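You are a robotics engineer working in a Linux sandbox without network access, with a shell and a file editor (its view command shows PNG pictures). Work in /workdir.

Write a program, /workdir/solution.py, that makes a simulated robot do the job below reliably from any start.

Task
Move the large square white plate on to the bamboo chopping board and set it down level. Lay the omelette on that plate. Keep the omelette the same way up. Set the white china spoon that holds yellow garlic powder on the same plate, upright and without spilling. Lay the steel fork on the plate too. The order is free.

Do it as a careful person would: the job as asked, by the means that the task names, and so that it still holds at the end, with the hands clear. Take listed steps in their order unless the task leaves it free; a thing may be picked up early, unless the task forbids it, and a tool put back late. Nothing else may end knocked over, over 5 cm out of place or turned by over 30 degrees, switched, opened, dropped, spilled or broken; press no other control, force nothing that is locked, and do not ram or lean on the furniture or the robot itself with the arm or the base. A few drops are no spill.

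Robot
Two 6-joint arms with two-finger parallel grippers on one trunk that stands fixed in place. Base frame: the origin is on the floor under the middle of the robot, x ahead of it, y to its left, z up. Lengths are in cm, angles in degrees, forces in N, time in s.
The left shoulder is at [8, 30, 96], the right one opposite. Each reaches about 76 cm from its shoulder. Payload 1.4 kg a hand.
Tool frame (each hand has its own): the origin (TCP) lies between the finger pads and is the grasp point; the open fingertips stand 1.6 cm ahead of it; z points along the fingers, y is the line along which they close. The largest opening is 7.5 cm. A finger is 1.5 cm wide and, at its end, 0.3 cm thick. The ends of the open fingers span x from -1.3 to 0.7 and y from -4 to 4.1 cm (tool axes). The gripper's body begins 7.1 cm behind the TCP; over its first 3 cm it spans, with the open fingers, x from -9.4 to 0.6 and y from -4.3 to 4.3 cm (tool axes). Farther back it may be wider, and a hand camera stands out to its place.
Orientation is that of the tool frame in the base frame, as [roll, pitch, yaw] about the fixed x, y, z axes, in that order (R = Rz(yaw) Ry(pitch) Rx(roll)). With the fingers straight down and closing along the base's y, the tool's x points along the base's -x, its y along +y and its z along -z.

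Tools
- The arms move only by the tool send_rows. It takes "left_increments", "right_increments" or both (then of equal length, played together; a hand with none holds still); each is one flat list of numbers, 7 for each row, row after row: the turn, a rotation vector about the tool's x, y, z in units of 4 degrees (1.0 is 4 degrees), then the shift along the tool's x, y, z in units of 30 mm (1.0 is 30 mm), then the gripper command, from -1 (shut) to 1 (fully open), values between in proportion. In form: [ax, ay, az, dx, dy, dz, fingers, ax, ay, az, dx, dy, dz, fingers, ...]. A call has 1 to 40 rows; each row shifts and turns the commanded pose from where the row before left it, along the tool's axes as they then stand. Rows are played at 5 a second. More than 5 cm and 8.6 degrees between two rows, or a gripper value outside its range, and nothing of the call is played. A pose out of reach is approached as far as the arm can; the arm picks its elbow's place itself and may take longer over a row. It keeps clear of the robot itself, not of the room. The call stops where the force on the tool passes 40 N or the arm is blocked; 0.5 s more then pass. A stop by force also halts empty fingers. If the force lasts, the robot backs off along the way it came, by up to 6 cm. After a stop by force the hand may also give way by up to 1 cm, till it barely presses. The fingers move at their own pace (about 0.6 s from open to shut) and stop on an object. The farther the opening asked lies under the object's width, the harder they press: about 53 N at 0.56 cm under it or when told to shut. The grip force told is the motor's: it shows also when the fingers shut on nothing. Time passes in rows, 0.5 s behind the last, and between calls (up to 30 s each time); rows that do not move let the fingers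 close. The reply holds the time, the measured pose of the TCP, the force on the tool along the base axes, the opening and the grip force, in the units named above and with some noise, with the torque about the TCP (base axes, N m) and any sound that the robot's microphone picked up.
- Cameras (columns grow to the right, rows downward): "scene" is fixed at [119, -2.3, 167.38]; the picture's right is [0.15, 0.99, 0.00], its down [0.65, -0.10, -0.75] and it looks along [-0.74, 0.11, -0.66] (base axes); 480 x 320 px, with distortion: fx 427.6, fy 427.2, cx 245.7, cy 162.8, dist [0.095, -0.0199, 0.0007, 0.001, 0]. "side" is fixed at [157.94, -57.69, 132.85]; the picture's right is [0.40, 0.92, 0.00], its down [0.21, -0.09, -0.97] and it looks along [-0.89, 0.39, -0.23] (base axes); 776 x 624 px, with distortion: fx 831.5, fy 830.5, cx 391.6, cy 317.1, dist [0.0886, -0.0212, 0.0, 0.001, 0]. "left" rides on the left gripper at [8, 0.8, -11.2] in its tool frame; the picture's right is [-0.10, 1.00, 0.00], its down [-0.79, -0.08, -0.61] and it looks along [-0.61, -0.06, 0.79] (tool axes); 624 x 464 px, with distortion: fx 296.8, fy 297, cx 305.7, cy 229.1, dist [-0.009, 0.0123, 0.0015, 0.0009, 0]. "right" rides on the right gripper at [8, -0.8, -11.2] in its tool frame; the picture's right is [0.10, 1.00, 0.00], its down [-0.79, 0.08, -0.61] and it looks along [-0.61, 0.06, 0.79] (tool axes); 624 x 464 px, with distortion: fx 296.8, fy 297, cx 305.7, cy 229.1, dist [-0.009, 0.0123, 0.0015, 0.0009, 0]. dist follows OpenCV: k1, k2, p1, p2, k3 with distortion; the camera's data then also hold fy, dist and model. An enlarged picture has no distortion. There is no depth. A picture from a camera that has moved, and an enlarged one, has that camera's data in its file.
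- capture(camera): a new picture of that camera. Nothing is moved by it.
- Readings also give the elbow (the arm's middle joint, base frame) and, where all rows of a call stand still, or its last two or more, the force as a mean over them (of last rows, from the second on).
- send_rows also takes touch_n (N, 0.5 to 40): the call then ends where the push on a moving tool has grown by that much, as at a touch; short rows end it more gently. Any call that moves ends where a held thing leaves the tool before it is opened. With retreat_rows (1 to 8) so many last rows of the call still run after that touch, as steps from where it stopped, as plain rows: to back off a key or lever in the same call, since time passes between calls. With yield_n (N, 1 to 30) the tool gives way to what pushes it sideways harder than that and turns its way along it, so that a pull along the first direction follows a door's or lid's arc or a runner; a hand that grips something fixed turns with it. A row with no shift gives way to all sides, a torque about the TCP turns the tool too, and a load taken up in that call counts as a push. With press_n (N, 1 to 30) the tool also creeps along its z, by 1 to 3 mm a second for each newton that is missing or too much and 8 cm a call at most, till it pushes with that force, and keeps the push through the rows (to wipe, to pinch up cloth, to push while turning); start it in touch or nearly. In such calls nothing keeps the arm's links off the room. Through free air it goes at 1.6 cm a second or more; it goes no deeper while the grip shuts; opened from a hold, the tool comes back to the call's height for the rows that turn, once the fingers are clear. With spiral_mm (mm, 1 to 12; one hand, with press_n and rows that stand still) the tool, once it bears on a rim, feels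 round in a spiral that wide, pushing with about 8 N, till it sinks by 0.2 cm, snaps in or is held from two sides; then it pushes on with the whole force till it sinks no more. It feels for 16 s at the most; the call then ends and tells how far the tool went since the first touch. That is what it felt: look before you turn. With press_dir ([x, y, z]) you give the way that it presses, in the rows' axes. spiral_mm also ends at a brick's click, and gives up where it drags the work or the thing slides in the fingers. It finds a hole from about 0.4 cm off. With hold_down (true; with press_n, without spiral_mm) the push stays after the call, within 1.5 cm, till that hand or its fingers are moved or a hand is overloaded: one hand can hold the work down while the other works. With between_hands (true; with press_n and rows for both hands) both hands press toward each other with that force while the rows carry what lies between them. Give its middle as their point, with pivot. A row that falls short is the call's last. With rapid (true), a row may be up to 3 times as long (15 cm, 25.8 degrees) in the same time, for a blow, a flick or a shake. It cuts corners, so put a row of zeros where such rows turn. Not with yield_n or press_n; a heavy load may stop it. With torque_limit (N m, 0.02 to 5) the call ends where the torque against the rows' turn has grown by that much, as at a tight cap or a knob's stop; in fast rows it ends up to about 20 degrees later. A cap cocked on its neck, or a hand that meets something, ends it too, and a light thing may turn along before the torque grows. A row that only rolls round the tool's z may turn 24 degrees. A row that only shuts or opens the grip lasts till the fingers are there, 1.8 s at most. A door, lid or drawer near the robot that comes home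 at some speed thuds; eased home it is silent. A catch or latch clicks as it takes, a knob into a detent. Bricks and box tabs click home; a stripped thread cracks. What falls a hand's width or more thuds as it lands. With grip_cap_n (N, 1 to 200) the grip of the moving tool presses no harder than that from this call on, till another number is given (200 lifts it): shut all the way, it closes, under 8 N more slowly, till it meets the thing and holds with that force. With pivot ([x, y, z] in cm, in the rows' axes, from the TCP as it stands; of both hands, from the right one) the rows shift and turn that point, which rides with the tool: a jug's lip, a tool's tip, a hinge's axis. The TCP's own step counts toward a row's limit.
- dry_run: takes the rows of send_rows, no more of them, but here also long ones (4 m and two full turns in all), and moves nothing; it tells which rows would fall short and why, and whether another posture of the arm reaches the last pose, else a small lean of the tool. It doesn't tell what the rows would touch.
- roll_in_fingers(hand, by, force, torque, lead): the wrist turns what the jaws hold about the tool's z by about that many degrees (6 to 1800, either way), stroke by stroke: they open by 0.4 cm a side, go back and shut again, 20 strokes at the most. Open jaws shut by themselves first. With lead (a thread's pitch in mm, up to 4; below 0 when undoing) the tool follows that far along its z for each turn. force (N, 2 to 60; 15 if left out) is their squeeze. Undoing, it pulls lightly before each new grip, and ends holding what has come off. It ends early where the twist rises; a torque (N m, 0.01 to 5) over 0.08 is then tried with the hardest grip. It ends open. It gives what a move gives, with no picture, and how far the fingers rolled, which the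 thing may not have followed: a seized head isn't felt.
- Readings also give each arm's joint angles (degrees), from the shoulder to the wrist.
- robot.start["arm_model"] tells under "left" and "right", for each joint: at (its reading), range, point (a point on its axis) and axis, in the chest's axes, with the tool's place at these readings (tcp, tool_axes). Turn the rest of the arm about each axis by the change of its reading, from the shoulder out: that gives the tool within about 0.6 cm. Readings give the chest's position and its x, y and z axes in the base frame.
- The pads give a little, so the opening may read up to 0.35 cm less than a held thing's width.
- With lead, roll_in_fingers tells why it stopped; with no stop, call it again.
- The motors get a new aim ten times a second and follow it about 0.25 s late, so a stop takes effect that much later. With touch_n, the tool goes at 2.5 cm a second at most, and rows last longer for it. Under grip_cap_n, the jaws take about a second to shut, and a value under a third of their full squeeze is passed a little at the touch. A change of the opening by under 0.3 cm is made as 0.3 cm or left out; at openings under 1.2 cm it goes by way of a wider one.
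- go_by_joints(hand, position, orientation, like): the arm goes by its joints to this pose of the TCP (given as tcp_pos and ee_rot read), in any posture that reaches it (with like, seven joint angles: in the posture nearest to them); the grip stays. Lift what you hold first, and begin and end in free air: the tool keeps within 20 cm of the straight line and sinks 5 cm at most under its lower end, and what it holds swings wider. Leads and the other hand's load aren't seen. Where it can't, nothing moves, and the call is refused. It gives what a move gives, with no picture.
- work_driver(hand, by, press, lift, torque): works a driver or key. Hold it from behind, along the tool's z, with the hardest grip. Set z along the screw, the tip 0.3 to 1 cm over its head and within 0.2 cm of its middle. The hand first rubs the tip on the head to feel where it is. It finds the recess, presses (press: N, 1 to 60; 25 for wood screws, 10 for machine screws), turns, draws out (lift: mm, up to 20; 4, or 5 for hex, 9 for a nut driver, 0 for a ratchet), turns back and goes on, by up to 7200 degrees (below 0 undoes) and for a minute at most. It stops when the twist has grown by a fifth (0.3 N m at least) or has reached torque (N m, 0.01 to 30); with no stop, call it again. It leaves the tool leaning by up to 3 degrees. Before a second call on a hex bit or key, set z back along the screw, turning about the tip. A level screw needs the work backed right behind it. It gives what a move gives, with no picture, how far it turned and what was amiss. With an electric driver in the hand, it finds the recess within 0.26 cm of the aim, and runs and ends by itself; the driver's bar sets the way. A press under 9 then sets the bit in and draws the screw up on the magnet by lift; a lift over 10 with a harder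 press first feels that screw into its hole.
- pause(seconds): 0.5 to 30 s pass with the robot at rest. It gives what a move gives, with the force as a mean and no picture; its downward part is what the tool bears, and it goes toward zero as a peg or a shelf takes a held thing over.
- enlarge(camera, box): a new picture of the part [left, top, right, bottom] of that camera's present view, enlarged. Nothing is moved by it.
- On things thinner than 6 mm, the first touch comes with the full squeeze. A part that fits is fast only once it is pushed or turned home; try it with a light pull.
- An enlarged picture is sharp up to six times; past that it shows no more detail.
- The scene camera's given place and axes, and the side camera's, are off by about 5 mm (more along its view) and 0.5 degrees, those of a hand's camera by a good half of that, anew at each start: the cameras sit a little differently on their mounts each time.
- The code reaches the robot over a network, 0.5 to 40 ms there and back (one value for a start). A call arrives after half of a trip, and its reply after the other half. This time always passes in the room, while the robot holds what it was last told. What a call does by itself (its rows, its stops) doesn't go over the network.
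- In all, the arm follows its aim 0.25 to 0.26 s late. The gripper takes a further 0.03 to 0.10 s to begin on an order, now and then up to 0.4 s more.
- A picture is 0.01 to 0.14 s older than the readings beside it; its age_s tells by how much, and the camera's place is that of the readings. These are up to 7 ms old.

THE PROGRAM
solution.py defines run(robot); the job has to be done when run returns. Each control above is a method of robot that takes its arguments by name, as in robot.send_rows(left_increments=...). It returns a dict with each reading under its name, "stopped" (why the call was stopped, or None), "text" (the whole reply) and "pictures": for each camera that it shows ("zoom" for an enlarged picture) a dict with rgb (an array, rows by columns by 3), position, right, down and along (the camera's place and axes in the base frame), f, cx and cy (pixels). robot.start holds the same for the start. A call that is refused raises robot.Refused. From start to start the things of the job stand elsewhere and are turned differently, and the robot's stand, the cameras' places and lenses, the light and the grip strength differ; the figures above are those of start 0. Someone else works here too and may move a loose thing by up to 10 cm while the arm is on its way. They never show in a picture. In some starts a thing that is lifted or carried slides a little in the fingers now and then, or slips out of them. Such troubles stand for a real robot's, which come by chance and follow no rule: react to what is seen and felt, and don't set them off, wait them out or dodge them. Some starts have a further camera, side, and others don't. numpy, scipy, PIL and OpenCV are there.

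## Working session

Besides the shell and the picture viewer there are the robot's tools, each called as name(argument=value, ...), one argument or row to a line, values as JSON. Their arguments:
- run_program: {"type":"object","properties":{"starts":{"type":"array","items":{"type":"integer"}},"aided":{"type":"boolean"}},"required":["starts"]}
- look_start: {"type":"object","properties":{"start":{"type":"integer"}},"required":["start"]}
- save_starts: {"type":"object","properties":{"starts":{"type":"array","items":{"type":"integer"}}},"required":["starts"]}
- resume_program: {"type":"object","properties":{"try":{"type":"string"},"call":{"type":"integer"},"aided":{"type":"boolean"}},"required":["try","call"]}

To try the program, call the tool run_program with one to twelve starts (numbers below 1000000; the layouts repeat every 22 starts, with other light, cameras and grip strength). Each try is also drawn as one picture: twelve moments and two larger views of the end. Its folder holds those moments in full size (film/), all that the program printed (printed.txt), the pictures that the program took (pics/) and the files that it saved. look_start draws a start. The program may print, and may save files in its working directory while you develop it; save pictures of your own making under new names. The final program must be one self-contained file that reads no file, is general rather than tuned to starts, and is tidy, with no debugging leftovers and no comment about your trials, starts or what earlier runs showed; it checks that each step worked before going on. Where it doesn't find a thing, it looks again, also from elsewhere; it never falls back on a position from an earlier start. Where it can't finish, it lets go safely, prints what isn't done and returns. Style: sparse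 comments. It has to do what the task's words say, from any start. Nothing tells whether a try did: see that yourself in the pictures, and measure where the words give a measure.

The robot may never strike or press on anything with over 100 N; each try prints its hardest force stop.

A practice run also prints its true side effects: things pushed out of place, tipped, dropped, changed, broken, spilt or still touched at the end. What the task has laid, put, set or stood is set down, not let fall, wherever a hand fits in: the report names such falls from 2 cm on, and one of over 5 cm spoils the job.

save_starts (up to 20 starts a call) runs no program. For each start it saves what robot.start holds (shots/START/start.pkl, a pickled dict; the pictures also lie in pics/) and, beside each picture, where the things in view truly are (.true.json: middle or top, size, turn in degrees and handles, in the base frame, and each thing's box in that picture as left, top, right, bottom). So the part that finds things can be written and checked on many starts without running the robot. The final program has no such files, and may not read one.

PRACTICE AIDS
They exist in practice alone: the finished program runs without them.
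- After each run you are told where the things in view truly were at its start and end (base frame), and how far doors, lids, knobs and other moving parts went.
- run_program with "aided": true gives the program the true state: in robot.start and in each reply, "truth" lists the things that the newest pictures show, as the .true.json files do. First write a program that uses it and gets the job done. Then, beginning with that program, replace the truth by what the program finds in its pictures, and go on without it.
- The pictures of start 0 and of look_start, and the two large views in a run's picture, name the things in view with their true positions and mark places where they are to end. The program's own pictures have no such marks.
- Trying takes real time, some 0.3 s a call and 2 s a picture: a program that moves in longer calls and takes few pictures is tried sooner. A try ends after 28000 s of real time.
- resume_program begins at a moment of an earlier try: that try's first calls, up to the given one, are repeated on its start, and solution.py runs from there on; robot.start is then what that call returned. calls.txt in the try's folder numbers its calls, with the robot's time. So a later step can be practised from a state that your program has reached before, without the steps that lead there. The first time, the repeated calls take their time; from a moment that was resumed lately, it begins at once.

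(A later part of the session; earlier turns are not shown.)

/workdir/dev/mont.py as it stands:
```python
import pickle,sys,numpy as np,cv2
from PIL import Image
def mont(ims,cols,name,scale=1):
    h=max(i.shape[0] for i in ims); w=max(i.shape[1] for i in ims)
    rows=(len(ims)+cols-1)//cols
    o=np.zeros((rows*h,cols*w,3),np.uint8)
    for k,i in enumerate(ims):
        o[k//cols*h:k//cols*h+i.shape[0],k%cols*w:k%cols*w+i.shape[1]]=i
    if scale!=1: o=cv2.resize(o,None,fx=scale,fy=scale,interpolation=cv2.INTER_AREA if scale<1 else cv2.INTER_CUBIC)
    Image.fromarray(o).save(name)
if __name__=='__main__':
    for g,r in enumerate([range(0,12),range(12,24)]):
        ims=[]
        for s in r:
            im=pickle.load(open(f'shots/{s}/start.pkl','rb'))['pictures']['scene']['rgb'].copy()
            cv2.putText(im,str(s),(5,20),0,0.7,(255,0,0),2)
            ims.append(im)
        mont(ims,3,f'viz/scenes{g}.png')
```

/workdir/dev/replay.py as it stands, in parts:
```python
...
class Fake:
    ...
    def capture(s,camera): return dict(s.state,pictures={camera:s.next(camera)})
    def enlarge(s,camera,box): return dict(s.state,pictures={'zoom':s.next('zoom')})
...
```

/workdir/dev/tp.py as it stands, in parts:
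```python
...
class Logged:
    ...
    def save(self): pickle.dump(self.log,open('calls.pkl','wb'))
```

```bash
cd /workdir && cat dev/replay.py dev/trace.py dev/tp.py dev/tr.sh dev/build.py; ls runs/062_start550/pics | head -50; sed -n 200,427p runs/062_start550/calls.txt | awk '{printf "%s:%s:%s ", $1,$2,$4}' | cut -c1-1500
```

```text
# replay.py RUN START : feeds a try's pictures to the traced program
import sys,glob,json,pickle,numpy as np
from PIL import Image
run_dir,start=sys.argv[1:3]
src=''.join(open(f).read() for f in sorted(glob.glob(sys.argv[3]+'/[a-z]_*.py' if len(sys.argv)>3 else '/workdir/src/[a-z]_*.py')))
exec(src+open('/workdir/dev/tp.py').read()+open('/workdir/dev/trace.py').read())
def pic(f):
    d=json.load(open(f[:-4]+'.json')); d['rgb']=np.array(Image.open(f).convert('RGB')); return d
class End(Exception): pass
class Fake:
    class Refused(Exception): pass
    def __init__(s):
        s.start=pickle.load(open(f'/workdir/shots/{start}/start.pkl','rb'))
        s.start['pictures']={c:pic(f'/workdir/runs/{run_dir}/pics/000_{c}.png') for c in('scene','left','right')}
        s.files=[f for f in sorted(glob.glob(f'/workdir/runs/{run_dir}/pics/*.png')) if '/000_' not in f]
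        s.state={k:v for k,v in s.start.items() if k not in('pictures','truth')}
    def next(s,kind):
        if not s.files: raise End
        f=s.files.pop(0)
        if not f.endswith(kind+'.png'): raise End('out of step at '+f+' wanted '+kind)
        print('   pic',f.split('/')[-1]); return pic(f)
    def capture(s,camera): return dict(s.state,pictures={camera:s.next(camera)})
    def enlarge(s,camera,box): return dict(s.state,pictures={'zoom':s.next('zoom')})
    def dry_run(s,**k): return dict(text='every row is in reach')
    def send_rows(s,**k):
        for h,a in DEV['job'].arms.items():
            if h+'_increments' in k:
                rows=np.array(k[h+'_increments']).reshape(-1,7); P=a.aim
                for r in rows: P=P@Pose(r[3:6]*3,turn(r[:3]*4))
                q=joints(h,P); P=forward(h,q-a.droop(q))
                s.state[h+'_tcp_pos']=P.p; s.state[h+'_ee_rot']=Rotation.from_matrix(P.R).as_euler('xyz',degrees=True)
                w=DEV['job'].at_work; width={'plate':0.4,'omelette':4.5,'fork':0.8,'spoon':4.1}[w[1]] if w else 0
                s.state[h+'_opening']=max(a.gap,width); s.state[h+'_grasp_force']=6*(a.gap<width)
        return dict(s.state,stopped=None,text='')
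DEV['robot']=R=Logged(Fake())
try: _run(R)
except End as e: print('END',e)
pickle.dump({k:DEV[k] for k in ('views','finds')},open('/tmp/views.pkl','wb'))
import functools
def fmt(v):
    if isinstance(v,Pose):
        return f"({v.p[0]:.2f} {v.p[1]:.2f} {v.p[2]:.2f} y{v.yaw:.0f})" if v.p.ndim==1 else 'poses'
    if isinstance(v,Shape): return v.name
    if isinstance(v,Arm): return v.hand
    if isinstance(v,Plan): return f"plan m={v.merit:.2f} lean={np.degrees(np.arcsin(-v.hold.R[2,0])):.0f} bank={np.degrees(np.arcsin(v.hold.R[2,1])):.0f} hold={fmt(v.hold)} place={fmt(v.place)}"
    if isinstance(v,float): return f"{v:.2f}"
    if isinstance(v,tuple): return ' '.join(fmt(a) for a in v)
    if isinstance(v,(str,int,type(None))): return str(v)
    return '.'
DEV={'views':[],'finds':[]}
def traced(owner,name,extra=None):
    f=owner[name] if isinstance(owner,dict) else getattr(owner,name)
    def g(*a,**k):
        try: r=f(*a,**k)
        except Exception as e:
            print(f"#{DEV['robot'].n} {name} {fmt(a)} !! {type(e).__name__} {e}"); raise
        print(f"#{DEV['robot'].n} {name} {fmt(a) if not extra else extra(r,*a,**k)}"+('' if extra or r is None else ' -> '+fmt(r)))
        return r
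    if isinstance(owner,dict): owner[name]=g
    else: setattr(owner,name,g)
def miss(arm,goal):
    return f"miss {arm.pose.p-goal.p} {turn_of(arm.pose.R@goal.R.T).round(1)} z={arm.pose.p[2]:.2f} bias {arm.bias} F={arm.reply[arm.hand+'_wrist_force']} o={arm.opening}"
def found(r,shape,views,ground,low,high,expected=None):
    T=DEV['robot'].truth; s=''
    ids=[]
    for v in views:
        if not hasattr(v,'id'): v.id=len(DEV['views']); DEV['views'].append(dump_view(v))
        ids.append(v.id)
    t=None
    if T:
        P=truth_poses(list(T.values())); job=DEV['job']
        if 'board' in job.room and 'G' not in DEV and shape.name!='board' and len(job.room)>2:
            G=job.room['board']@P['board'].inverse()
            DEV['G']=G if abs(wrap(G.yaw))<90 else job.room['board']@flat_pose(0,0,0,180)@P['board'].inverse()
        if shape.name in P:
            t=DEV.get('G',flat_pose(0,0,0,0))@P[shape.name]; s=f" off {r[0].p-t.p} {wrap(r[0].yaw-t.yaw,shape.period):.0f}"
    DEV['finds'].append(dict(name=shape.name,ids=ids,low=low,high=high,pose=tuple(r[0]),score=r[1],truth=t and tuple(t),expected=expected and tuple(expected),held=bool(DEV['job'].hold),room={k:tuple(v) for k,v in DEV['job'].room.items()},n=DEV['robot'].n))
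    return f"{shape.name} {len(views)}v {fmt(r[0])} score {r[1]:.2f}{s}"
traced(globals(),'find',found)
for n in ('laying_plan',): traced(globals(),n)
for n in ('move_plate','plate_plan','lay','seek','survey','let_go','look_round','next_thing','close_in','board_is_there','plate_has_moved'): traced(Job,n)
traced(Arm,'lower',lambda r,a,g:miss(a,g))
traced(Job,'aim',lambda r,j,n,h:fmt(j.room[n]))
traced(Job,'look_at_hold',lambda r,j,v:fmt(j.hold))
traced(Job,'calibrate',lambda r,job,a:f"{a.hand} {a.errors.x} {[round(float(np.median(np.abs(f(a.errors.x)))),2) for f in a.errors.terms]} t={a.reply['time']}")
traced(Job,'travel',lambda r,job,a,g,*x:miss(a,g))
traced(Arm,'glide',lambda r,a,g,*x,**k:miss(a,g))
traced(Arm,'settle',lambda r,a,g,*x,**k:miss(a,g))
traced(Arm,'grip',lambda r,a,*x,**k:f"{x} o={a.opening} f={a.reply[a.hand+'_grasp_force']} z={a.pose.p[2]:.2f}")
_init=Job.__init__
def init(self,robot): DEV['job']=self; _init(self,robot)
Job.__init__=init
_run=globals().get('run') or (lambda robot: Job(robot).work())
def run(robot):
    DEV['robot']=robot=Logged(robot); t=time.time()
    try:
        with open('trace.txt','w',buffering=1) as f, contextlib.redirect_stdout(f): _run(robot)
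    finally:
        L=open('trace.txt').read().split('\n')
        print('\n'.join(l[:110] for l in L if ('!!' in l and 'close_in' not in l) or l.startswith(('Not done','   #')))[-250:])
        robot.save(); pickle.dump({k:DEV[k] for k in ('views','finds')},open('views.pkl','wb')); print('real',round(time.time()-t))
import pickle,time
np.set_printoptions(precision=2,suppress=True,linewidth=200)
def truth_poses(things):
    t={x['name']:x for x in things}; o={}
    if 'bamboo chopping board' in t: b=t['bamboo chopping board']; o['board']=flat_pose(*b['centre'][:2],b['foot_top_z'][0],b['yaw'])
    if 'square dinner plate' in t: b=t['square dinner plate']; o['plate']=flat_pose(*b['centre'][:2],b['foot_top_z'][0],b['yaw'])
    if 'fork' in t: b=t['fork']; o['fork']=flat_pose(*b['centre'][:2],b['foot_top_z'][0],b['yaw'])
    if 'china garlic spoon' in t: b=t['china garlic spoon']; o['spoon']=flat_pose(*b['centre'][:2],b['foot_top_z'][0],b['yaw'])@flat_pose(1.8,0,0,0)
    if 'omelette' in t:
        b=t['omelette']; c=np.array(b['corners']); d=c[0]-c[2]; o['omelette']=flat_pose(*b['centre'][:2],b['top_z']-2.3,np.degrees(np.arctan2(d[1],d[0])))
    return o
def dump_view(v):
    return dict(f=v.f,centre=v.centre,p=v.pose.p,R=v.pose.R,rgb=v.rgb.round().astype(np.uint8),free=v.free>0.99,cast=v.cast,plate=v.plate and tuple(v.plate))
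def load_view(d):
    v=View.__new__(View); v.f=d['f']; v.centre=d['centre']; v.pose=v.given=Pose(d['p'],d['R']); v.rgb=d['rgb'].astype(np.float32); v.free=d['free'].astype(np.float32)
    v.grey=v.rgb.mean(2); v.yellow=yellowness(v.rgb); v.cast=d['cast']; v.plate=d.get('plate') and Pose(*d['plate']); return v
class Logged:
    def __init__(self,robot):
        self.r=robot; self.start=robot.start; self.Refused=robot.Refused; self.log=[]; self.n=0; self.truth={}; self.note(robot.start)
    def note(self,r):
        for t in r.get('truth') or []:
            o=self.truth.get(t['name']); self.truth[t['name']]=t
            if o and t['name'] in('square dinner plate','fork','china garlic spoon','omelette','bamboo chopping board','kitchen scale') and (o['centre'],o.get('tilt'),o.get('yaw'))!=(t['centre'],t.get('tilt'),t.get('yaw')):
                print('      TRUE #%d'%self.n,t['name'],t['centre'],'yaw',t.get('yaw'),'tilt',t.get('tilt'))
    def __getattr__(self,name):
        f=getattr(self.r,name)
        def call(**k):
            r=f(**k); self.n+=1; self.note(r)
            self.log.append((name,k,{a:b for a,b in r.items() if a not in('pictures','truth')}))
            t=r.get('text','')
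            if name=='send_rows' and (r.get('stopped') or 'short' in t or 'reach' in t): print('   #%d'%self.n,r.get('stopped'),'|',' '.join(l for l in t.split('\n') if not l.startswith(('left_','right_','chest','time')))[:400])
            return r
        return call
    def save(self): pickle.dump(self.log,open('calls.pkl','wb'))
#!/bin/bash
# tr.sh RUN FROM TO [grep -v pattern]
awk -v a=$2 -v b=$3 '{ if (match($0,/#[0-9]+/)) { n=substr($0,RSTART+1,RLENGTH-1)+0 } if (n>=a && n<=b) print }' /workdir/runs/$1/trace.txt | grep -v "board_is_there\|look_round\|${4:-zzzz}" | sed -E 's/ bias \[[^]]*\]//; s/ +/ /g; s/china garlic //; s/square dinner //' | cut -c1-${W:-135}
import glob,sys
src=''.join(open(f).read() for f in sorted(glob.glob('/workdir/src/[a-z]_*.py')))
for f in sys.argv[1:]: src+='\n\n'+open(f).read()
open('/workdir/solution.py','w').write(src)
000_left.json
000_left.png
000_right.json
000_right.png
000_scene.json
000_scene.png
000_side.json
000_side.png
006_zoom.json
006_zoom.png
007_zoom.json
007_zoom.png
012_left.json
012_left.png
015_left.json
015_left.png
020_left.json
020_left.png
024_left.json
024_left.png
028_left.json
028_left.png
032_left.json
032_left.png
033_zoom.json
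033_zoom.png
037_zoom.json
037_zoom.png
038_zoom.json
038_zoom.png
039_zoom.json
039_zoom.png
040_zoom.json
040_zoom.png
041_zoom.json
041_zoom.png
042_zoom.json
042_zoom.png
046_left.json
046_left.png
050_left.json
050_left.png
053_left.json
053_left.png
056_zoom.json
056_zoom.png
058_zoom.json
058_zoom.png
065_zoom.json
065_zoom.png
200:466.1:enlarge 201:476.2:dry_run 202:479.6:send_rows 203:479.6:capture 204:479.7:dry_run 205:481.6:send_rows 206:481.7:capture 207:481.8:dry_run 208:483.9:send_rows 209:484.0:capture 210:484.1:dry_run 211:487.2:send_rows 212:500.5:enlarge 213:501.0:enlarge 214:501.1:enlarge 215:501.7:enlarge 216:505.1:enlarge 217:505.2:enlarge 218:505.2:enlarge 219:512.1:dry_run 220:515.4:send_rows 221:515.5:capture 222:515.6:dry_run 223:517.5:send_rows 224:517.5:capture 225:517.6:dry_run 226:519.8:send_rows 227:519.8:capture 228:519.9:dry_run 229:522.5:send_rows 230:538.9:enlarge 231:539.5:enlarge 232:539.5:enlarge 233:540.6:enlarge 234:544.1:enlarge 235:544.1:enlarge 236:544.2:enlarge 237:552.9:dry_run 238:556.7:send_rows 239:556.7:capture 240:556.8:dry_run 241:558.8:send_rows 242:558.8:capture 243:558.9:dry_run 244:561.0:send_rows 245:561.1:capture 246:561.2:dry_run 247:563.7:send_rows 248:579.9:enlarge 249:580.5:enlarge 250:580.5:enlarge 251:581.5:enlarge 252:584.9:enlarge 253:585.0:enlarge 254:585.0:enlarge 255:594.6:dry_run 256:598.0:send_rows 257:598.0:capture 258:598.1:dry_run 259:600.1:send_rows 260:600.1:capture 261:600.2:dry_run 262:602.5:send_rows 263:602.5:capture 264:602.6:dry_run 265:605.7:send_rows 266:620.4:enlarge 267:621.0:enlarge 268:621.0:enlarge 269:622.0:enlarge 270:625.7:enlarge 271:625.8:enlarge 272:625.8:enlarge 273:634.7:dry_run 274:638.0:send_rows 275:638.0:capture 276:638.1:dry_run 277:640.1:send_rows 278:640.1:capture 279:640.2:dry_run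 280:642.4:send_rows 281:
```

save_starts(
  starts=[550,551,559],
)

```text
shots/550: start.pkl, pics/000_scene.true.json, pics/000_right.true.json, pics/000_left.true.json, pics/000_side.true.json
shots/551: start.pkl, pics/000_scene.true.json, pics/000_right.true.json, pics/000_left.true.json, pics/000_side.true.json
shots/559: start.pkl, pics/000_scene.true.json, pics/000_right.true.json, pics/000_left.true.json, pics/000_side.true.json
```

```bash
cd /workdir && cat dev/seq.py; cat dev/pics.py | head -30; timeout 500 python3 dev/replay.py 062_start550 550 2>&1 | cut -c1-150 | grep -v "travel\|glide\|grip" | head -110
```

```text
import glob,sys
from PIL import Image, ImageDraw
r,a,b=sys.argv[1],int(sys.argv[2]),int(sys.argv[3])
fs=[f for f in sorted(glob.glob(f'runs/{r}/pics/*.png')) if a<=int(f.split('/')[-1][:3])<=b]
W,H=312,232
M=Image.new('RGB',(W*5,H*((len(fs)+4)//5)))
for k,f in enumerate(fs):
    im=Image.open(f).convert('RGB'); im.thumbnail((W,H)); ImageDraw.Draw(im).text((4,4),f.split('/')[-1],fill='red')
    M.paste(im,(k%5*W,k//5*H))
M.save(sys.argv[4])
import sys,glob,numpy as np,cv2
from PIL import Image
from mont import mont
run=glob.glob(f'/workdir/runs/{int(sys.argv[1]):03d}_*')[0]
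fs=sorted(glob.glob(run+'/pics/*.png'))
if sys.argv[2].startswith('-'): fs=fs[int(sys.argv[2]):]
else: fs=[f for n in sys.argv[2:] for f in fs if int(f.split('/')[-1][:3])==int(n)]
ims=[]
for f in fs:
    im=np.array(Image.open(f).convert('RGB')); cv2.putText(im,f.split('/')[-1][:-4],(5,20),0,0.7,(255,0,0),2); ims.append(im)
mont(ims,3,'/workdir/viz/a.png',0.8 if len(ims)>3 else 1)
   pic 006_zoom.png
#5 find board 1v (50.16 13.60 90.00 y0) score 0.17
#5 find plate 1v (51.00 37.10 91.80 y88) score 0.05
   pic 007_zoom.png
#6 survey .
   pic 012_left.png
   pic 015_left.png
   pic 020_left.png
   pic 024_left.png
   pic 028_left.png
   pic 032_left.png
   pic 033_zoom.png
#26 board_is_there . -> .
#26 calibrate left [-0.75 -0.06  0.15 -3.3  -1.27  2.27 -0.43  0.38 -0.09 -0.26 -0.69  0.35 -0.35 -0.27 -0.29 -0.16  0.01] [0.5, 0.32, 0.28, 0.38, 0.3
   pic 037_zoom.png
#29 find plate 1v (50.90 37.30 91.80 y83) score 0.12
   pic 038_zoom.png
#30 board_is_there . -> .
   pic 039_zoom.png
   pic 040_zoom.png
   pic 041_zoom.png
#33 find omelette 3v (38.28 46.84 90.00 y69) score 0.07
   pic 042_zoom.png
#34 find omelette 1v (43.54 46.28 90.00 y21) score 0.07
#34 find fork 3v (61.28 -12.04 90.03 y102) score -0.10
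#34 find spoon 3v (64.28 5.60 91.75 y-99) score -0.04
   pic 046_left.png
   pic 050_left.png
   pic 053_left.png
#45 find omelette 6v (44.26 45.80 94.11 y10) score 0.08
   pic 056_zoom.png
#46 find omelette 4v (40.82 44.10 90.00 y58) score 0.07
#46 find fork 6v (36.16 43.40 90.03 y84) score 0.20
   pic 058_zoom.png
#47 find fork 4v (36.40 43.32 90.03 y84) score 0.19
#47 find spoon 6v (67.48 58.92 90.00 y-166) score -0.04
#47 seek . .
#47 look_round .
#48 plate_plan . -> plan m=-2.25 lean=-0 bank=-78 hold=(-0.90 10.96 2.12 y180) place=(50.08 14.68 91.75 y98)
   pic 065_zoom.png
#52 find plate 1v (51.30 37.20 91.80 y85) score 0.10
#52 plate_has_moved . . 0.80 -> False
#53 settle miss [ 0.05 -0.04 -0.08] [0.3 0.1 0. ] z=94.51 bias [-0.1  -0.28 -0.3   0.23 -0.04  0.13] F=[-0.4, 0.5, -0.4] o=3.0
   pic 070_zoom.png
#56 find plate 1v (51.30 37.20 91.80 y85) score 0.07
#56 plate_has_moved . . 0.80 -> False
#60 settle miss [-0.06  0.05  0.18] [ 0.1 -0.2 -0.1] z=95.78 bias [ 0.09  0.15  0.2  -0.39 -0.98  0.1 ] F=[-0.4, 0.5, -0.4] o=0.4
#62 settle miss [-0.03  0.38 -0.02] [0.3 0.1 0.4] z=95.53 bias [ 0.08  0.15  0.15 -0.36  0.91  0.05] F=[-0.4, 0.5, -0.4] o=0.4
   pic 078_zoom.png
#63 board_is_there . -> .
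#68 move_plate . plan m=-2.25 lean=-0 bank=-78 hold=(-0.90 10.96 2.12 y180) place=(50.08 14.68 91.75 y98)
   pic 079_zoom.png
#71 find plate 1v (49.68 15.28 91.80 y92) score 0.08
   pic 080_zoom.png
   pic 081_zoom.png
   pic 082_zoom.png
#74 find plate 3v (50.90 -11.55 91.80 y0) score 0.17
   pic 084_zoom.png
#75 find plate 1v (50.95 -11.45 91.80 y-1) score 0.16
#75 seek . .
   pic 085_zoom.png
#76 board_is_there . -> .
   pic 086_zoom.png
#77 find omelette 1v (46.92 37.90 90.00 y114) score -0.51
   pic 087_zoom.png
#78 find fork 1v (35.60 42.52 90.03 y80) score 0.07
   pic 088_zoom.png
   pic 089_zoom.png
   pic 090_zoom.png
#81 find omelette 3v (40.14 -7.52 90.00 y61) score 0.08
#81 seek . . !! End out of step at /workdir/runs/062_start550/pics/095_left.png wanted zoom
#81 look_round . !! End out of step at /workdir/runs/062_start550/pics/095_left.png wanted zoom
END out of step at /workdir/runs/062_start550/pics/095_left.png wanted zoom
```

```bash
cd /workdir && python3 - <<'E'
from PIL import Image
import numpy as np,glob
r='runs/062_start550/pics/'
fs=['000_scene','006_zoom','007_zoom','039_zoom','041_zoom','012_left','046_left','050_left','053_left']
M=Image.new('RGB',(1560,1170))
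for k,f in enumerate(fs):
    im=Image.open(r+f+'.png').convert('RGB'); a=np.array(im); print(f,a.shape,a.reshape(-1,3).mean(0).round(),np.percentile(a,[10,50,90,99]))
    im.thumbnail((520,390)); M.paste(im,(k%3*520,k//3*390))
M.save('/tmp/m.png')
E
```

```text
000_scene (320, 480, 3) [208. 196. 178.] [ 76. 215. 255. 255.]
006_zoom (320, 480, 3) [209. 198. 180.] [ 82. 214. 255. 255.]
007_zoom (320, 480, 3) [226. 213. 183.] [ 99. 244. 255. 255.]
039_zoom (320, 480, 3) [213. 201. 178.] [ 71. 229. 255. 255.]
041_zoom (320, 480, 3) [208. 193. 167.] [ 71. 216. 255. 255.]
012_left (464, 624, 3) [166. 153. 136.] [ 54. 168. 220. 234.]
046_left (464, 624, 3) [153. 138. 117.] [ 50. 150. 201. 219.]
050_left (464, 624, 3) [166. 152. 132.] [ 53. 166. 216. 228.]
053_left (464, 624, 3) [171. 161. 146.] [ 57. 181. 223. 233.]
```

View /tmp/m.png

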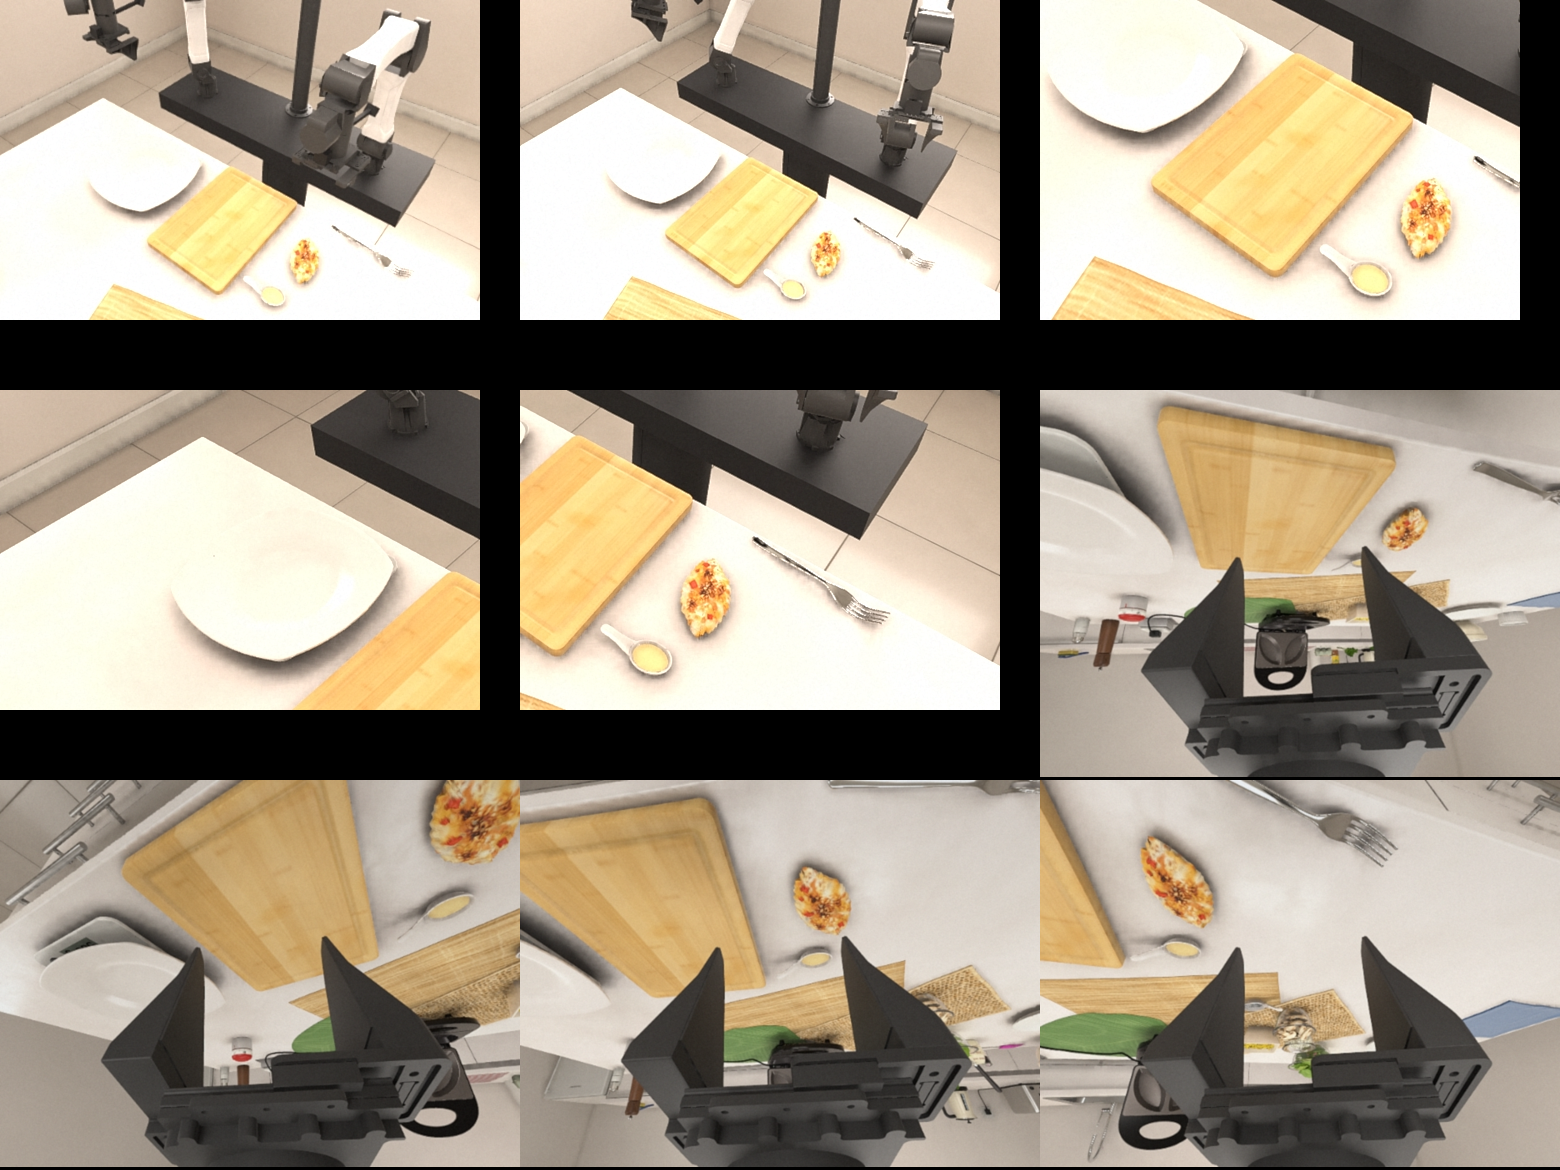

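```bash
cd /workdir && timeout 550 python3 dev/replay.py 062_start551 551 2>&1 | cut -c1-130 | grep -v "travel\|glide\|grip\|  pic" | head -60; cat dev/glare.py
```

```text
#7 find board 1v (54.00 2.92 90.00 y0) score 0.33
#7 find plate 1v (54.85 -22.10 91.80 y0) score 0.37
#8 survey .
#29 board_is_there . -> .
#29 calibrate left [-0.34  0.98  0.92  0.4  -2.42 -1.76  0.52 -0.47 -0.12  0.09 -1.92 -0.27 -0.13  0.22  0.21 -0.45  0.05] [0.35, 
#32 find plate 1v (55.15 -22.20 91.80 y0) score 0.56
#33 board_is_there . -> .
#36 find spoon 3v (58.48 30.20 90.00 y110) score 0.37
#37 find spoon 1v (58.48 30.20 90.00 y110) score 0.38
#37 find fork 3v (41.80 28.20 90.03 y-77) score 0.28
#38 find fork 1v (41.88 28.20 90.03 y-77) score 0.25
#38 find omelette 3v (51.90 22.48 90.00 y22) score 0.42
#39 find omelette 1v (52.00 22.46 90.00 y22) score 0.47
#39 seek . .
#39 look_round .
#40 plate_plan . -> plan m=-0.49 lean=1 bank=78 hold=(-10.63 3.18 2.11 y78) place=(54.28 1.58 91.75 y15)
#44 find plate 1v (55.15 -22.20 91.80 y0) score 0.57
#44 plate_has_moved . . 0.80 -> False
#48 settle miss [0.06 0.01 0.62] [-0.1 -0.4  0.3] z=95.18 bias [ 0.07 -0.25  0.2   0.03  0.17 -0.13] F=[0.5, -0.6, 0.3] o=3.0
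#51 find plate 1v (55.25 -22.20 91.80 y0) score 0.59
#51 plate_has_moved . . 0.80 -> False
#56 settle miss [-0.03  0.05 -0.64] [0.5 0.2 0. ] z=94.93 bias [-0.08 -0.22  0.23 -0.18  1.11 -0.09] F=[0.5, -0.6, 0.3] o=0.4
#58 settle miss [ 0.06 -0.25 -0.25] [ 0.5  0.4 -0.4] z=95.26 bias [-0.08 -0.23  0.15 -0.28  0.94 -0.13] F=[0.5, -0.6, 0.3] o=0.4
#59 board_is_there . -> .
#64 move_plate . plan m=-0.49 lean=1 bank=78 hold=(-10.63 3.18 2.11 y78) place=(54.28 1.58 91.75 y15)
#67 find plate 1v (54.38 1.28 91.80 y15) score 0.64
#68 board_is_there . -> .
#69 find spoon 1v (58.40 30.20 90.00 y112) score 0.45
#70 find fork 1v (41.88 28.20 90.03 y-77) score 0.33
#71 find omelette 1v (52.00 22.46 90.00 y22) score 0.54
#71 look_round .
#71 laying_plan . left spoon -> plan m=-0.32 lean=40 bank=0 hold=(0.48 0.08 1.84 y10) place=(56.25 5.40 92.99 y149)
#71 laying_plan . left fork -> plan m=-0.21 lean=35 bank=0 hold=(-0.94 0.00 1.85 y-180) place=(54.63 1.71 93.64 y-31)
#71 laying_plan . left omelette -> plan m=-0.34 lean=35 bank=0 hold=(-0.44 -0.00 1.88 y-180) place=(51.22 -2.08 93.31 y-31)
#71 next_thing . -> omelette
#72 laying_plan . left omelette -> plan m=-0.34 lean=35 bank=0 hold=(-0.44 -0.00 1.88 y-180) place=(51.22 -2.08 93.31 y-31)
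#76 find omelette 2v (51.64 22.82 90.00 y22) score 0.54
#76 find spoon 2v (58.40 30.28 90.00 y112) score 0.28
#76 find fork 2v (42.28 27.96 90.03 y-80) score 0.14
#76 close_in . omelette -> plan m=-0.34 lean=35 bank=0 hold=(-0.44 -0.00 1.88 y-180) place=(51.22 -2.08 93.31 y-31)
#77 aim (51.64 22.82 90.00 y22)
#80 find omelette 2v (51.52 22.82 90.00 y22) score 0.52
#80 aim (51.52 22.82 90.00 y22)
#82 lower miss [-0.02  0.01 -0.03] [-0.2  0.2 -0.4] z=91.85 bias [ 0.05 -0.3  -0.28  0.25  0.17  0.14] F=[0.5, -0.6, 0.3] o=7.5
#85 find omelette 2v (52.00 22.46 90.00 y22) score 0.39
#85 look_at_hold (-0.46 0.01 1.85 y180)
#89 find plate 2v (54.28 1.18 91.80 y16) score 0.32
#89 plate_has_moved . . 1.50 -> False
#89 find omelette 2v (51.06 -2.26 96.22 y-23) score 0.36
#89 look_at_hold (-0.46 0.01 1.85 y180)
#92 lower miss [0.1  0.15 0.01] [ 0.1 -0.1  0.5] z=95.19 bias [ 0.14  0.19 -0.28  0.23 -0.15 -0.03] F=[0.5, -0.6, 0.3] o=4.5
#95 lay . omelette
#98 find plate 1v (54.38 1.28 91.80 y15) score 0.63
#99 board_is_there . -> .
#100 find spoon 1v (58.32 30.20 90.00 y114) score 0.46
#101 find fork 1v (41.88 28.20 90.03 y-77) score 0.33
#102 find omelette 1v (51.46 -2.32 92.93 y-23) score 0.59
#102 look_round .
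#102 laying_plan . left spoon -> plan m=-0.28 lean=35 bank=0 hold=(0.44 0.08 1.88 y10) place=(56.25 5.40 92.99 y149)
#102 laying_plan . left fork -> plan m=-0.21 lean=35 bank=0 hold=(-0.94 0.00 1.85 y-180) place=(54.63 1.71 93.64 y-31)
class Glare:
    def __init__(self,robot):
        self.r=robot; self.Refused=robot.Refused; s=robot.start
        p=s['pictures']['scene']['rgb']; top=np.percentile(p,80)
        self.gain=1.0 if (p.min(2)>247).mean()>0.33 else 345/top
        self.start=dict(s,pictures=dict(s['pictures'],scene=self.burn(s['pictures']['scene'])))
    def burn(self,p): return dict(p,rgb=np.clip(p['rgb']*self.gain,0,255).astype(np.uint8))
    def __getattr__(self,name):
        f=getattr(self.r,name)
        def call(**k):
            r=f(**k)
            if name=='enlarge': r=dict(r,pictures=dict(zoom=self.burn(r['pictures']['zoom'])))
            return r
        return call
_run_g=run
def run(robot): _run_g(Glare(robot))
```

View /workdir/runs/062_start551/film.png

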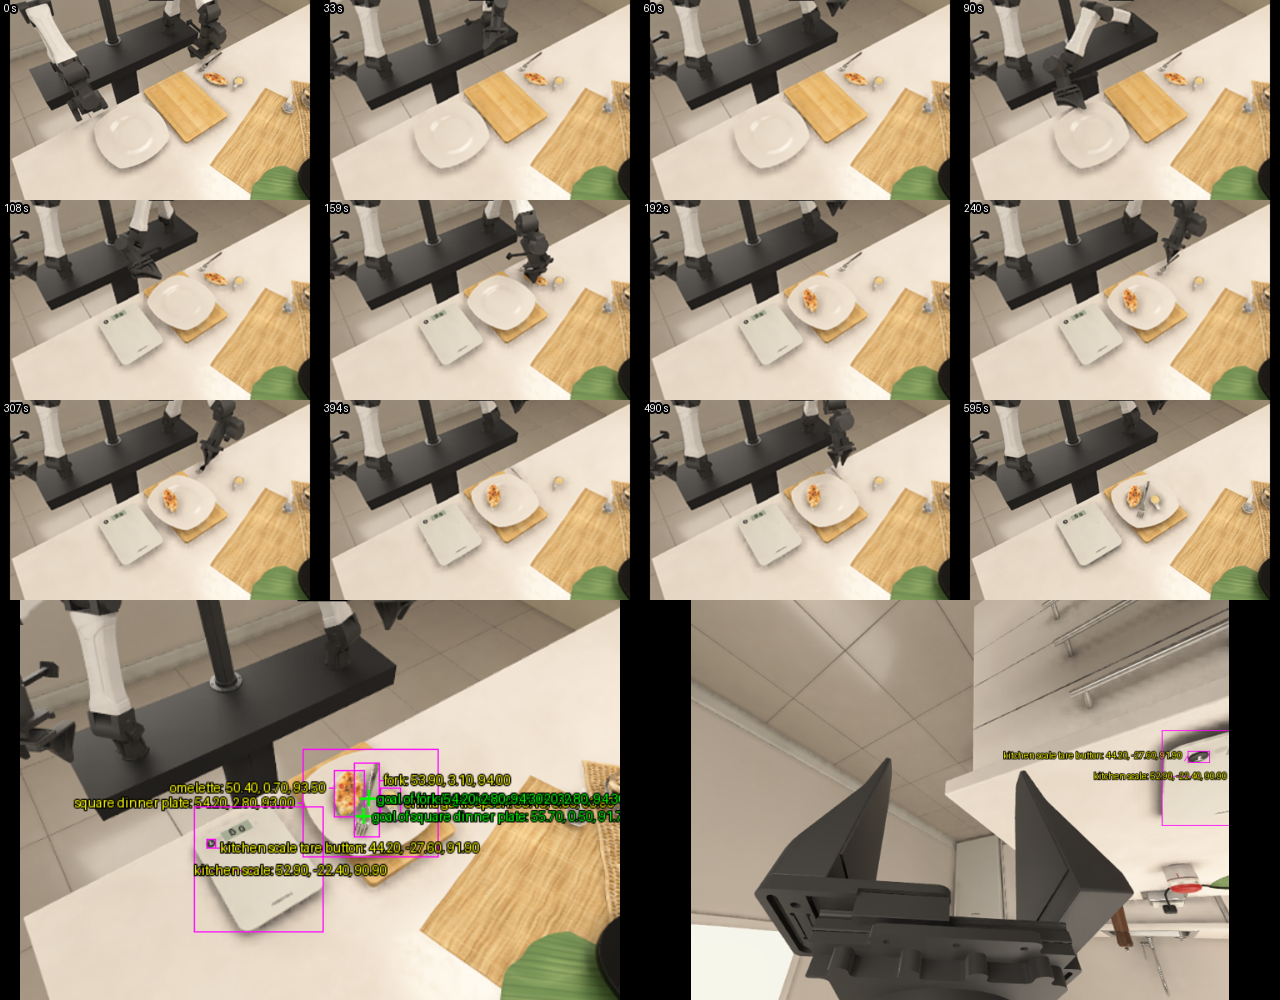

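```bash
cd /workdir && timeout 550 python3 dev/replay.py 062_start551 551 2>&1 | cut -c1-120 | grep -v "travel\|glide\|grip" | sed -n '/^#102 next_thing/,$p' | head -70; awk 'NR>=100 && NR<=215 {printf "%s:%s:%s ", $1,$2,substr($4,1,4)}' runs/062_start551/calls.txt
```

```text
100:203.9:send 101:203.9:capt 102:204.0:enla 103:215.3:send 104:216.9:send 105:216.9:capt 106:217.0:enla 107:224.4:send 108:226.4:send 109:227.3:send 110:230.1:send 111:230.1:capt 112:230.2:enla 113:236.3:send 114:238.6:send 115:240.2:send 116:241.7:send 117:243.4:send 118:245.0:send 119:245.0:dry_ 120:249.8:send 121:249.8:enla 122:250.4:enla 123:250.5:enla 124:251.6:enla 125:252.0:enla 126:252.1:enla 127:252.1:enla 128:262.9:enla 129:269.3:send 130:271.4:dry_ 131:276.3:send 132:276.3:capt 133:276.4:enla 134:286.0:send 135:287.5:send 136:287.6:capt 137:287.6:enla 138:296.0:send 139:298.0:send 140:300.7:send 141:300.7:capt 142:300.8:enla 143:306.8:send 144:307.8:send 145:313.6:send 146:315.1:send 147:317.1:send 148:318.6:send 149:320.4:send 150:321.9:send 151:321.9:dry_ 152:326.5:send 153:326.5:enla 154:327.1:enla 155:327.2:enla 156:327.2:enla 157:328.4:enla 158:328.9:enla 159:329.0:enla 160:330.0:enla 161:330.5:enla 162:330.6:enla 163:330.6:enla 164:353.0:enla 165:360.6:send 166:360.7:dry_ 167:366.0:send 168:366.0:enla 169:369.4:send 170:371.1:send 171:372.0:send 172:373.8:send 173:380.7:send 174:381.6:send 175:382.5:send 176:383.9:send 177:385.2:send 178:387.4:send 179:389.3:send 180:389.4:dry_ 181:393.9:send 182:393.9:enla 183:394.5:enla 184:394.6:enla 185:395.6:enla 186:400.8:enla 187:401.3:enla 188:401.3:enla 189:401.4:enla 190:421.2:send 191:421.2:dry_ 192:425.6:send 193:425.6:capt 194:425.7:dry_ 195:427.6:send 196:427.6:capt 197:427.7:dry_ 198:429.9:send 199:429.9:capt 200:430.0:dry_ 201:432.7:send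 202:461.3:enla 203:474.6:dry_ 204:478.1:send 205:478.1:capt 206:478.2:enla 207:490.1:send 208:491.6:send 209:491.7:capt 210:491.7:enla 211:500.4:send 212:502.2:send 213:505.1:send 214:505.1:capt 215:505.2:enla 
```

```bash
cd /workdir && ls runs/062_start551/pics/*.png | xargs -n1 basename | sed 's/.png//' | tr '\n' ' '; python3 dev/seq.py 062_start551 112 190 /tmp/seq.png
```

```text
000_left 000_right 000_scene 000_side 008_zoom 009_zoom 014_left 018_left 021_left 025_left 028_left 033_left 034_zoom 038_zoom 039_zoom 040_zoom 041_zoom 042_zoom 043_zoom 045_zoom 047_zoom 054_zoom 059_zoom 066_zoom 076_zoom 077_zoom 078_zoom 079_zoom 080_zoom 085_left 086_zoom 090_left 091_zoom 096_left 097_zoom 102_left 103_zoom 113_zoom 114_zoom 115_zoom 116_zoom 117_zoom 123_left 124_zoom 128_left 129_zoom 135_left 136_zoom 146_zoom 147_zoom 148_zoom 149_zoom 150_zoom 151_zoom 152_zoom 153_zoom 158_left 159_zoom 163_left 164_zoom 168_left 169_zoom 182_zoom 183_zoom 184_zoom 185_zoom 186_zoom 187_zoom 188_zoom 189_zoom 190_zoom 191_zoom 192_zoom 193_zoom 198_zoom 214_zoom 215_zoom 216_zoom 217_zoom 218_zoom 219_zoom 220_zoom 221_zoom 226_left 229_left 232_left 235_zoom 239_left 240_zoom 244_left 245_zoom 249_left 250_zoom 255_left 256_zoom 265_zoom 266_zoom 267_zoom 268_zoom 269_zoom 274_left 275_zoom 278_left 279_zoom 283_left 284_zoom 287_left 288_zoom 298_zoom 299_zoom 300_zoom 301_zoom 302_zoom 
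```

View /tmp/seq.png

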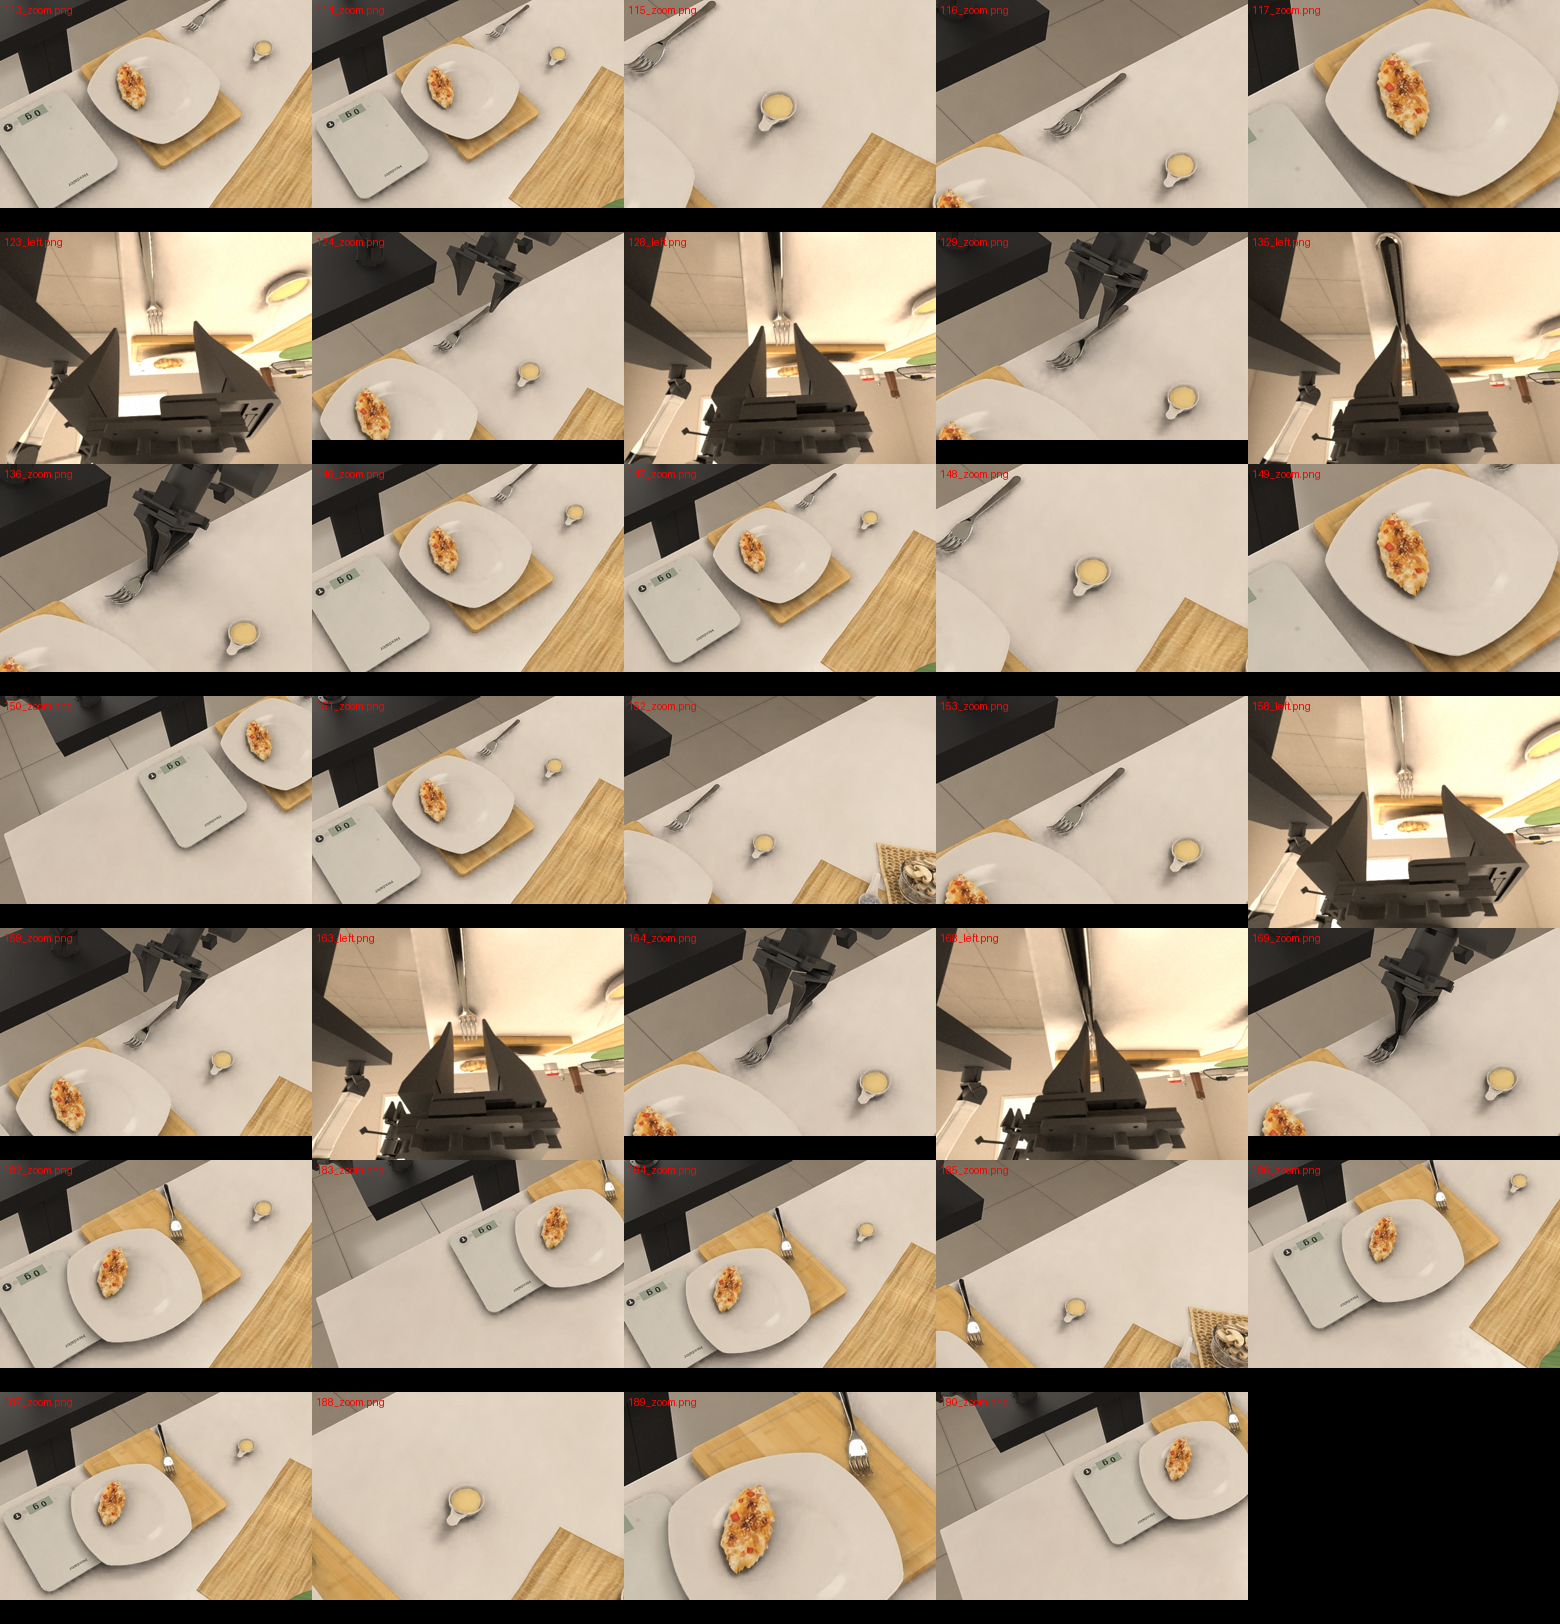

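```bash
cd /workdir && cat > solution.py <<'E'
import numpy as np
def run(robot):
    s=robot.start
    print(s.get('stopped'), '|', ' '.join(l for l in s['text'].split('\n') if not l.startswith(('right_','chest')))[:700])
    r=robot.enlarge(camera='scene',box=[220,80,400,200])
    robot.capture(camera='left')
    try: robot.capture(camera='side')
    except Exception as e: pass
    for t in r.get('truth') or []:
        if t['name'] in('fork','square dinner plate'): print({k:v for k,v in t.items() if k in('name','centre','yaw','tilt','foot_top_z')})
E
```

```text
(no output)
```

resume_program(
  try="062_start551",
  call=144,
  aided=true,
)

```text
start 551: the program ran to its end; ended at 308 s after 3 calls; force stops 0; side effects: fork is still touched; picture: runs/064_start551/film.png
truly, at the start (base frame, cm): square dinner plate middle [55.0, -22.0, 93.1], turned -90.0 degrees; chopping board top [55.7, 0.5, 91.7], turned 0.0 degrees; omelette middle [51.5, 23.0, 91.0]; china garlic spoon middle [58.8, 29.0, 91.4], turned 113.0 degrees; fork middle [41.5, 28.7, 91.1], turned -78.0 degrees; kitchen scale middle [53.0, -22.0, 90.9], turned -90.0 degrees; top right island drawer middle [62.7, -28.0, 77.9], slid to 0.0 (shut 0.0, open 47.5); bamboo chopping board middle [54.0, 3.0, 90.9], turned 0.0 degrees; island cupboard door middle [42.9, 29.9, 51.0], turned to 0.0 degrees (shut 0.0, open 108.0); second right island drawer middle [62.7, -28.0, 63.5], slid to 0.0 (shut 0.0, open 47.5)
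truly, at the end (base frame, cm): square dinner plate middle [54.1, 1.6, 93.0], turned -76.0 degrees; chopping board top [55.7, 0.5, 91.7], turned 0.0 degrees; omelette middle [51.1, -2.0, 93.6]; china garlic spoon middle [58.8, 29.0, 91.4], turned 113.0 degrees; fork middle [42.3, 26.3, 92.5], turned -74.0 degrees; bamboo chopping board middle [54.0, 3.0, 90.9], turned 0.0 degrees; kitchen scale tare button middle [44.4, -27.5, 91.9], slid to -0.0 (shut 0.0, open 0.2); china salt spoon middle [78.5, 36.9, 91.6], turned -57.0 degrees; mushroom slice middle [80.9, 43.6, 95.5], turned -180.0 degrees; mushroom slice middle [80.4, 44.8, 94.8], turned 162.0 degrees; kitchen scale middle [53.0, -22.0, 90.9], turned -90.0 degrees; mushroom slice middle [80.6, 45.6, 93.0], turned 90.0 degrees; mushroom slice middle [81.7, 43.4, 96.2], turned -27.0 degrees; mushroom slice middle [80.8, 46.9, 95.3], turned -144.0 degrees; mushroom slice middle [83.4, 42.9, 95.2], turned -15.0 degrees; glass mushroom bowl middle [82.7, 45.1, 93.0], turned -90.0 degrees
truly, parts that move: top right island drawer slides from 0 (shut) to 475 (open) mm: 0 at the start, 0 to 0 on the way, 0 at the end; island cupboard door turns from 0 (shut) to 108 (open) degrees: 0 at the start, 0 to 0 on the way, 0 at the end; second right island drawer slides from 0 (shut) to 475 (open) mm: 0 at the start, 0 to 0 on the way, 0 at the end; kitchen scale tare button slides from 0 (shut) to 2 (open) mm: -0 at the start, -0 to -0 on the way, -0 at the end
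None | time: 307.8 left_tcp_pos: [42.58, 25.97, 93.52] left_ee_rot: [179.4, 37.6, 105.0] left_wrist_force: [1.2, 0.0, -2.1] left_ft_torque: [-0.01, 0.01, 0.01] left_opening: 0.6 left_grasp_force: 30.8 left_joint angles: [-3.9, 14.9, 0.0, 99.9, 56.0, 53.3, -75.6] left_elbow: [14.8, 30.59, 121.51] left joints allow a turn about the tool's z of: [40.0, -200.0]
{'name': 'square dinner plate', 'centre': [54.1, 1.6, 93.0], 'yaw': -76.0, 'tilt': 0, 'foot_top_z': [91.7, 94.3]}
{'name': 'fork', 'centre': [42.3, 26.3, 92.5], 'yaw': -74.0, 'tilt': 3, 'foot_top_z': [91.3, 93.7]}
```

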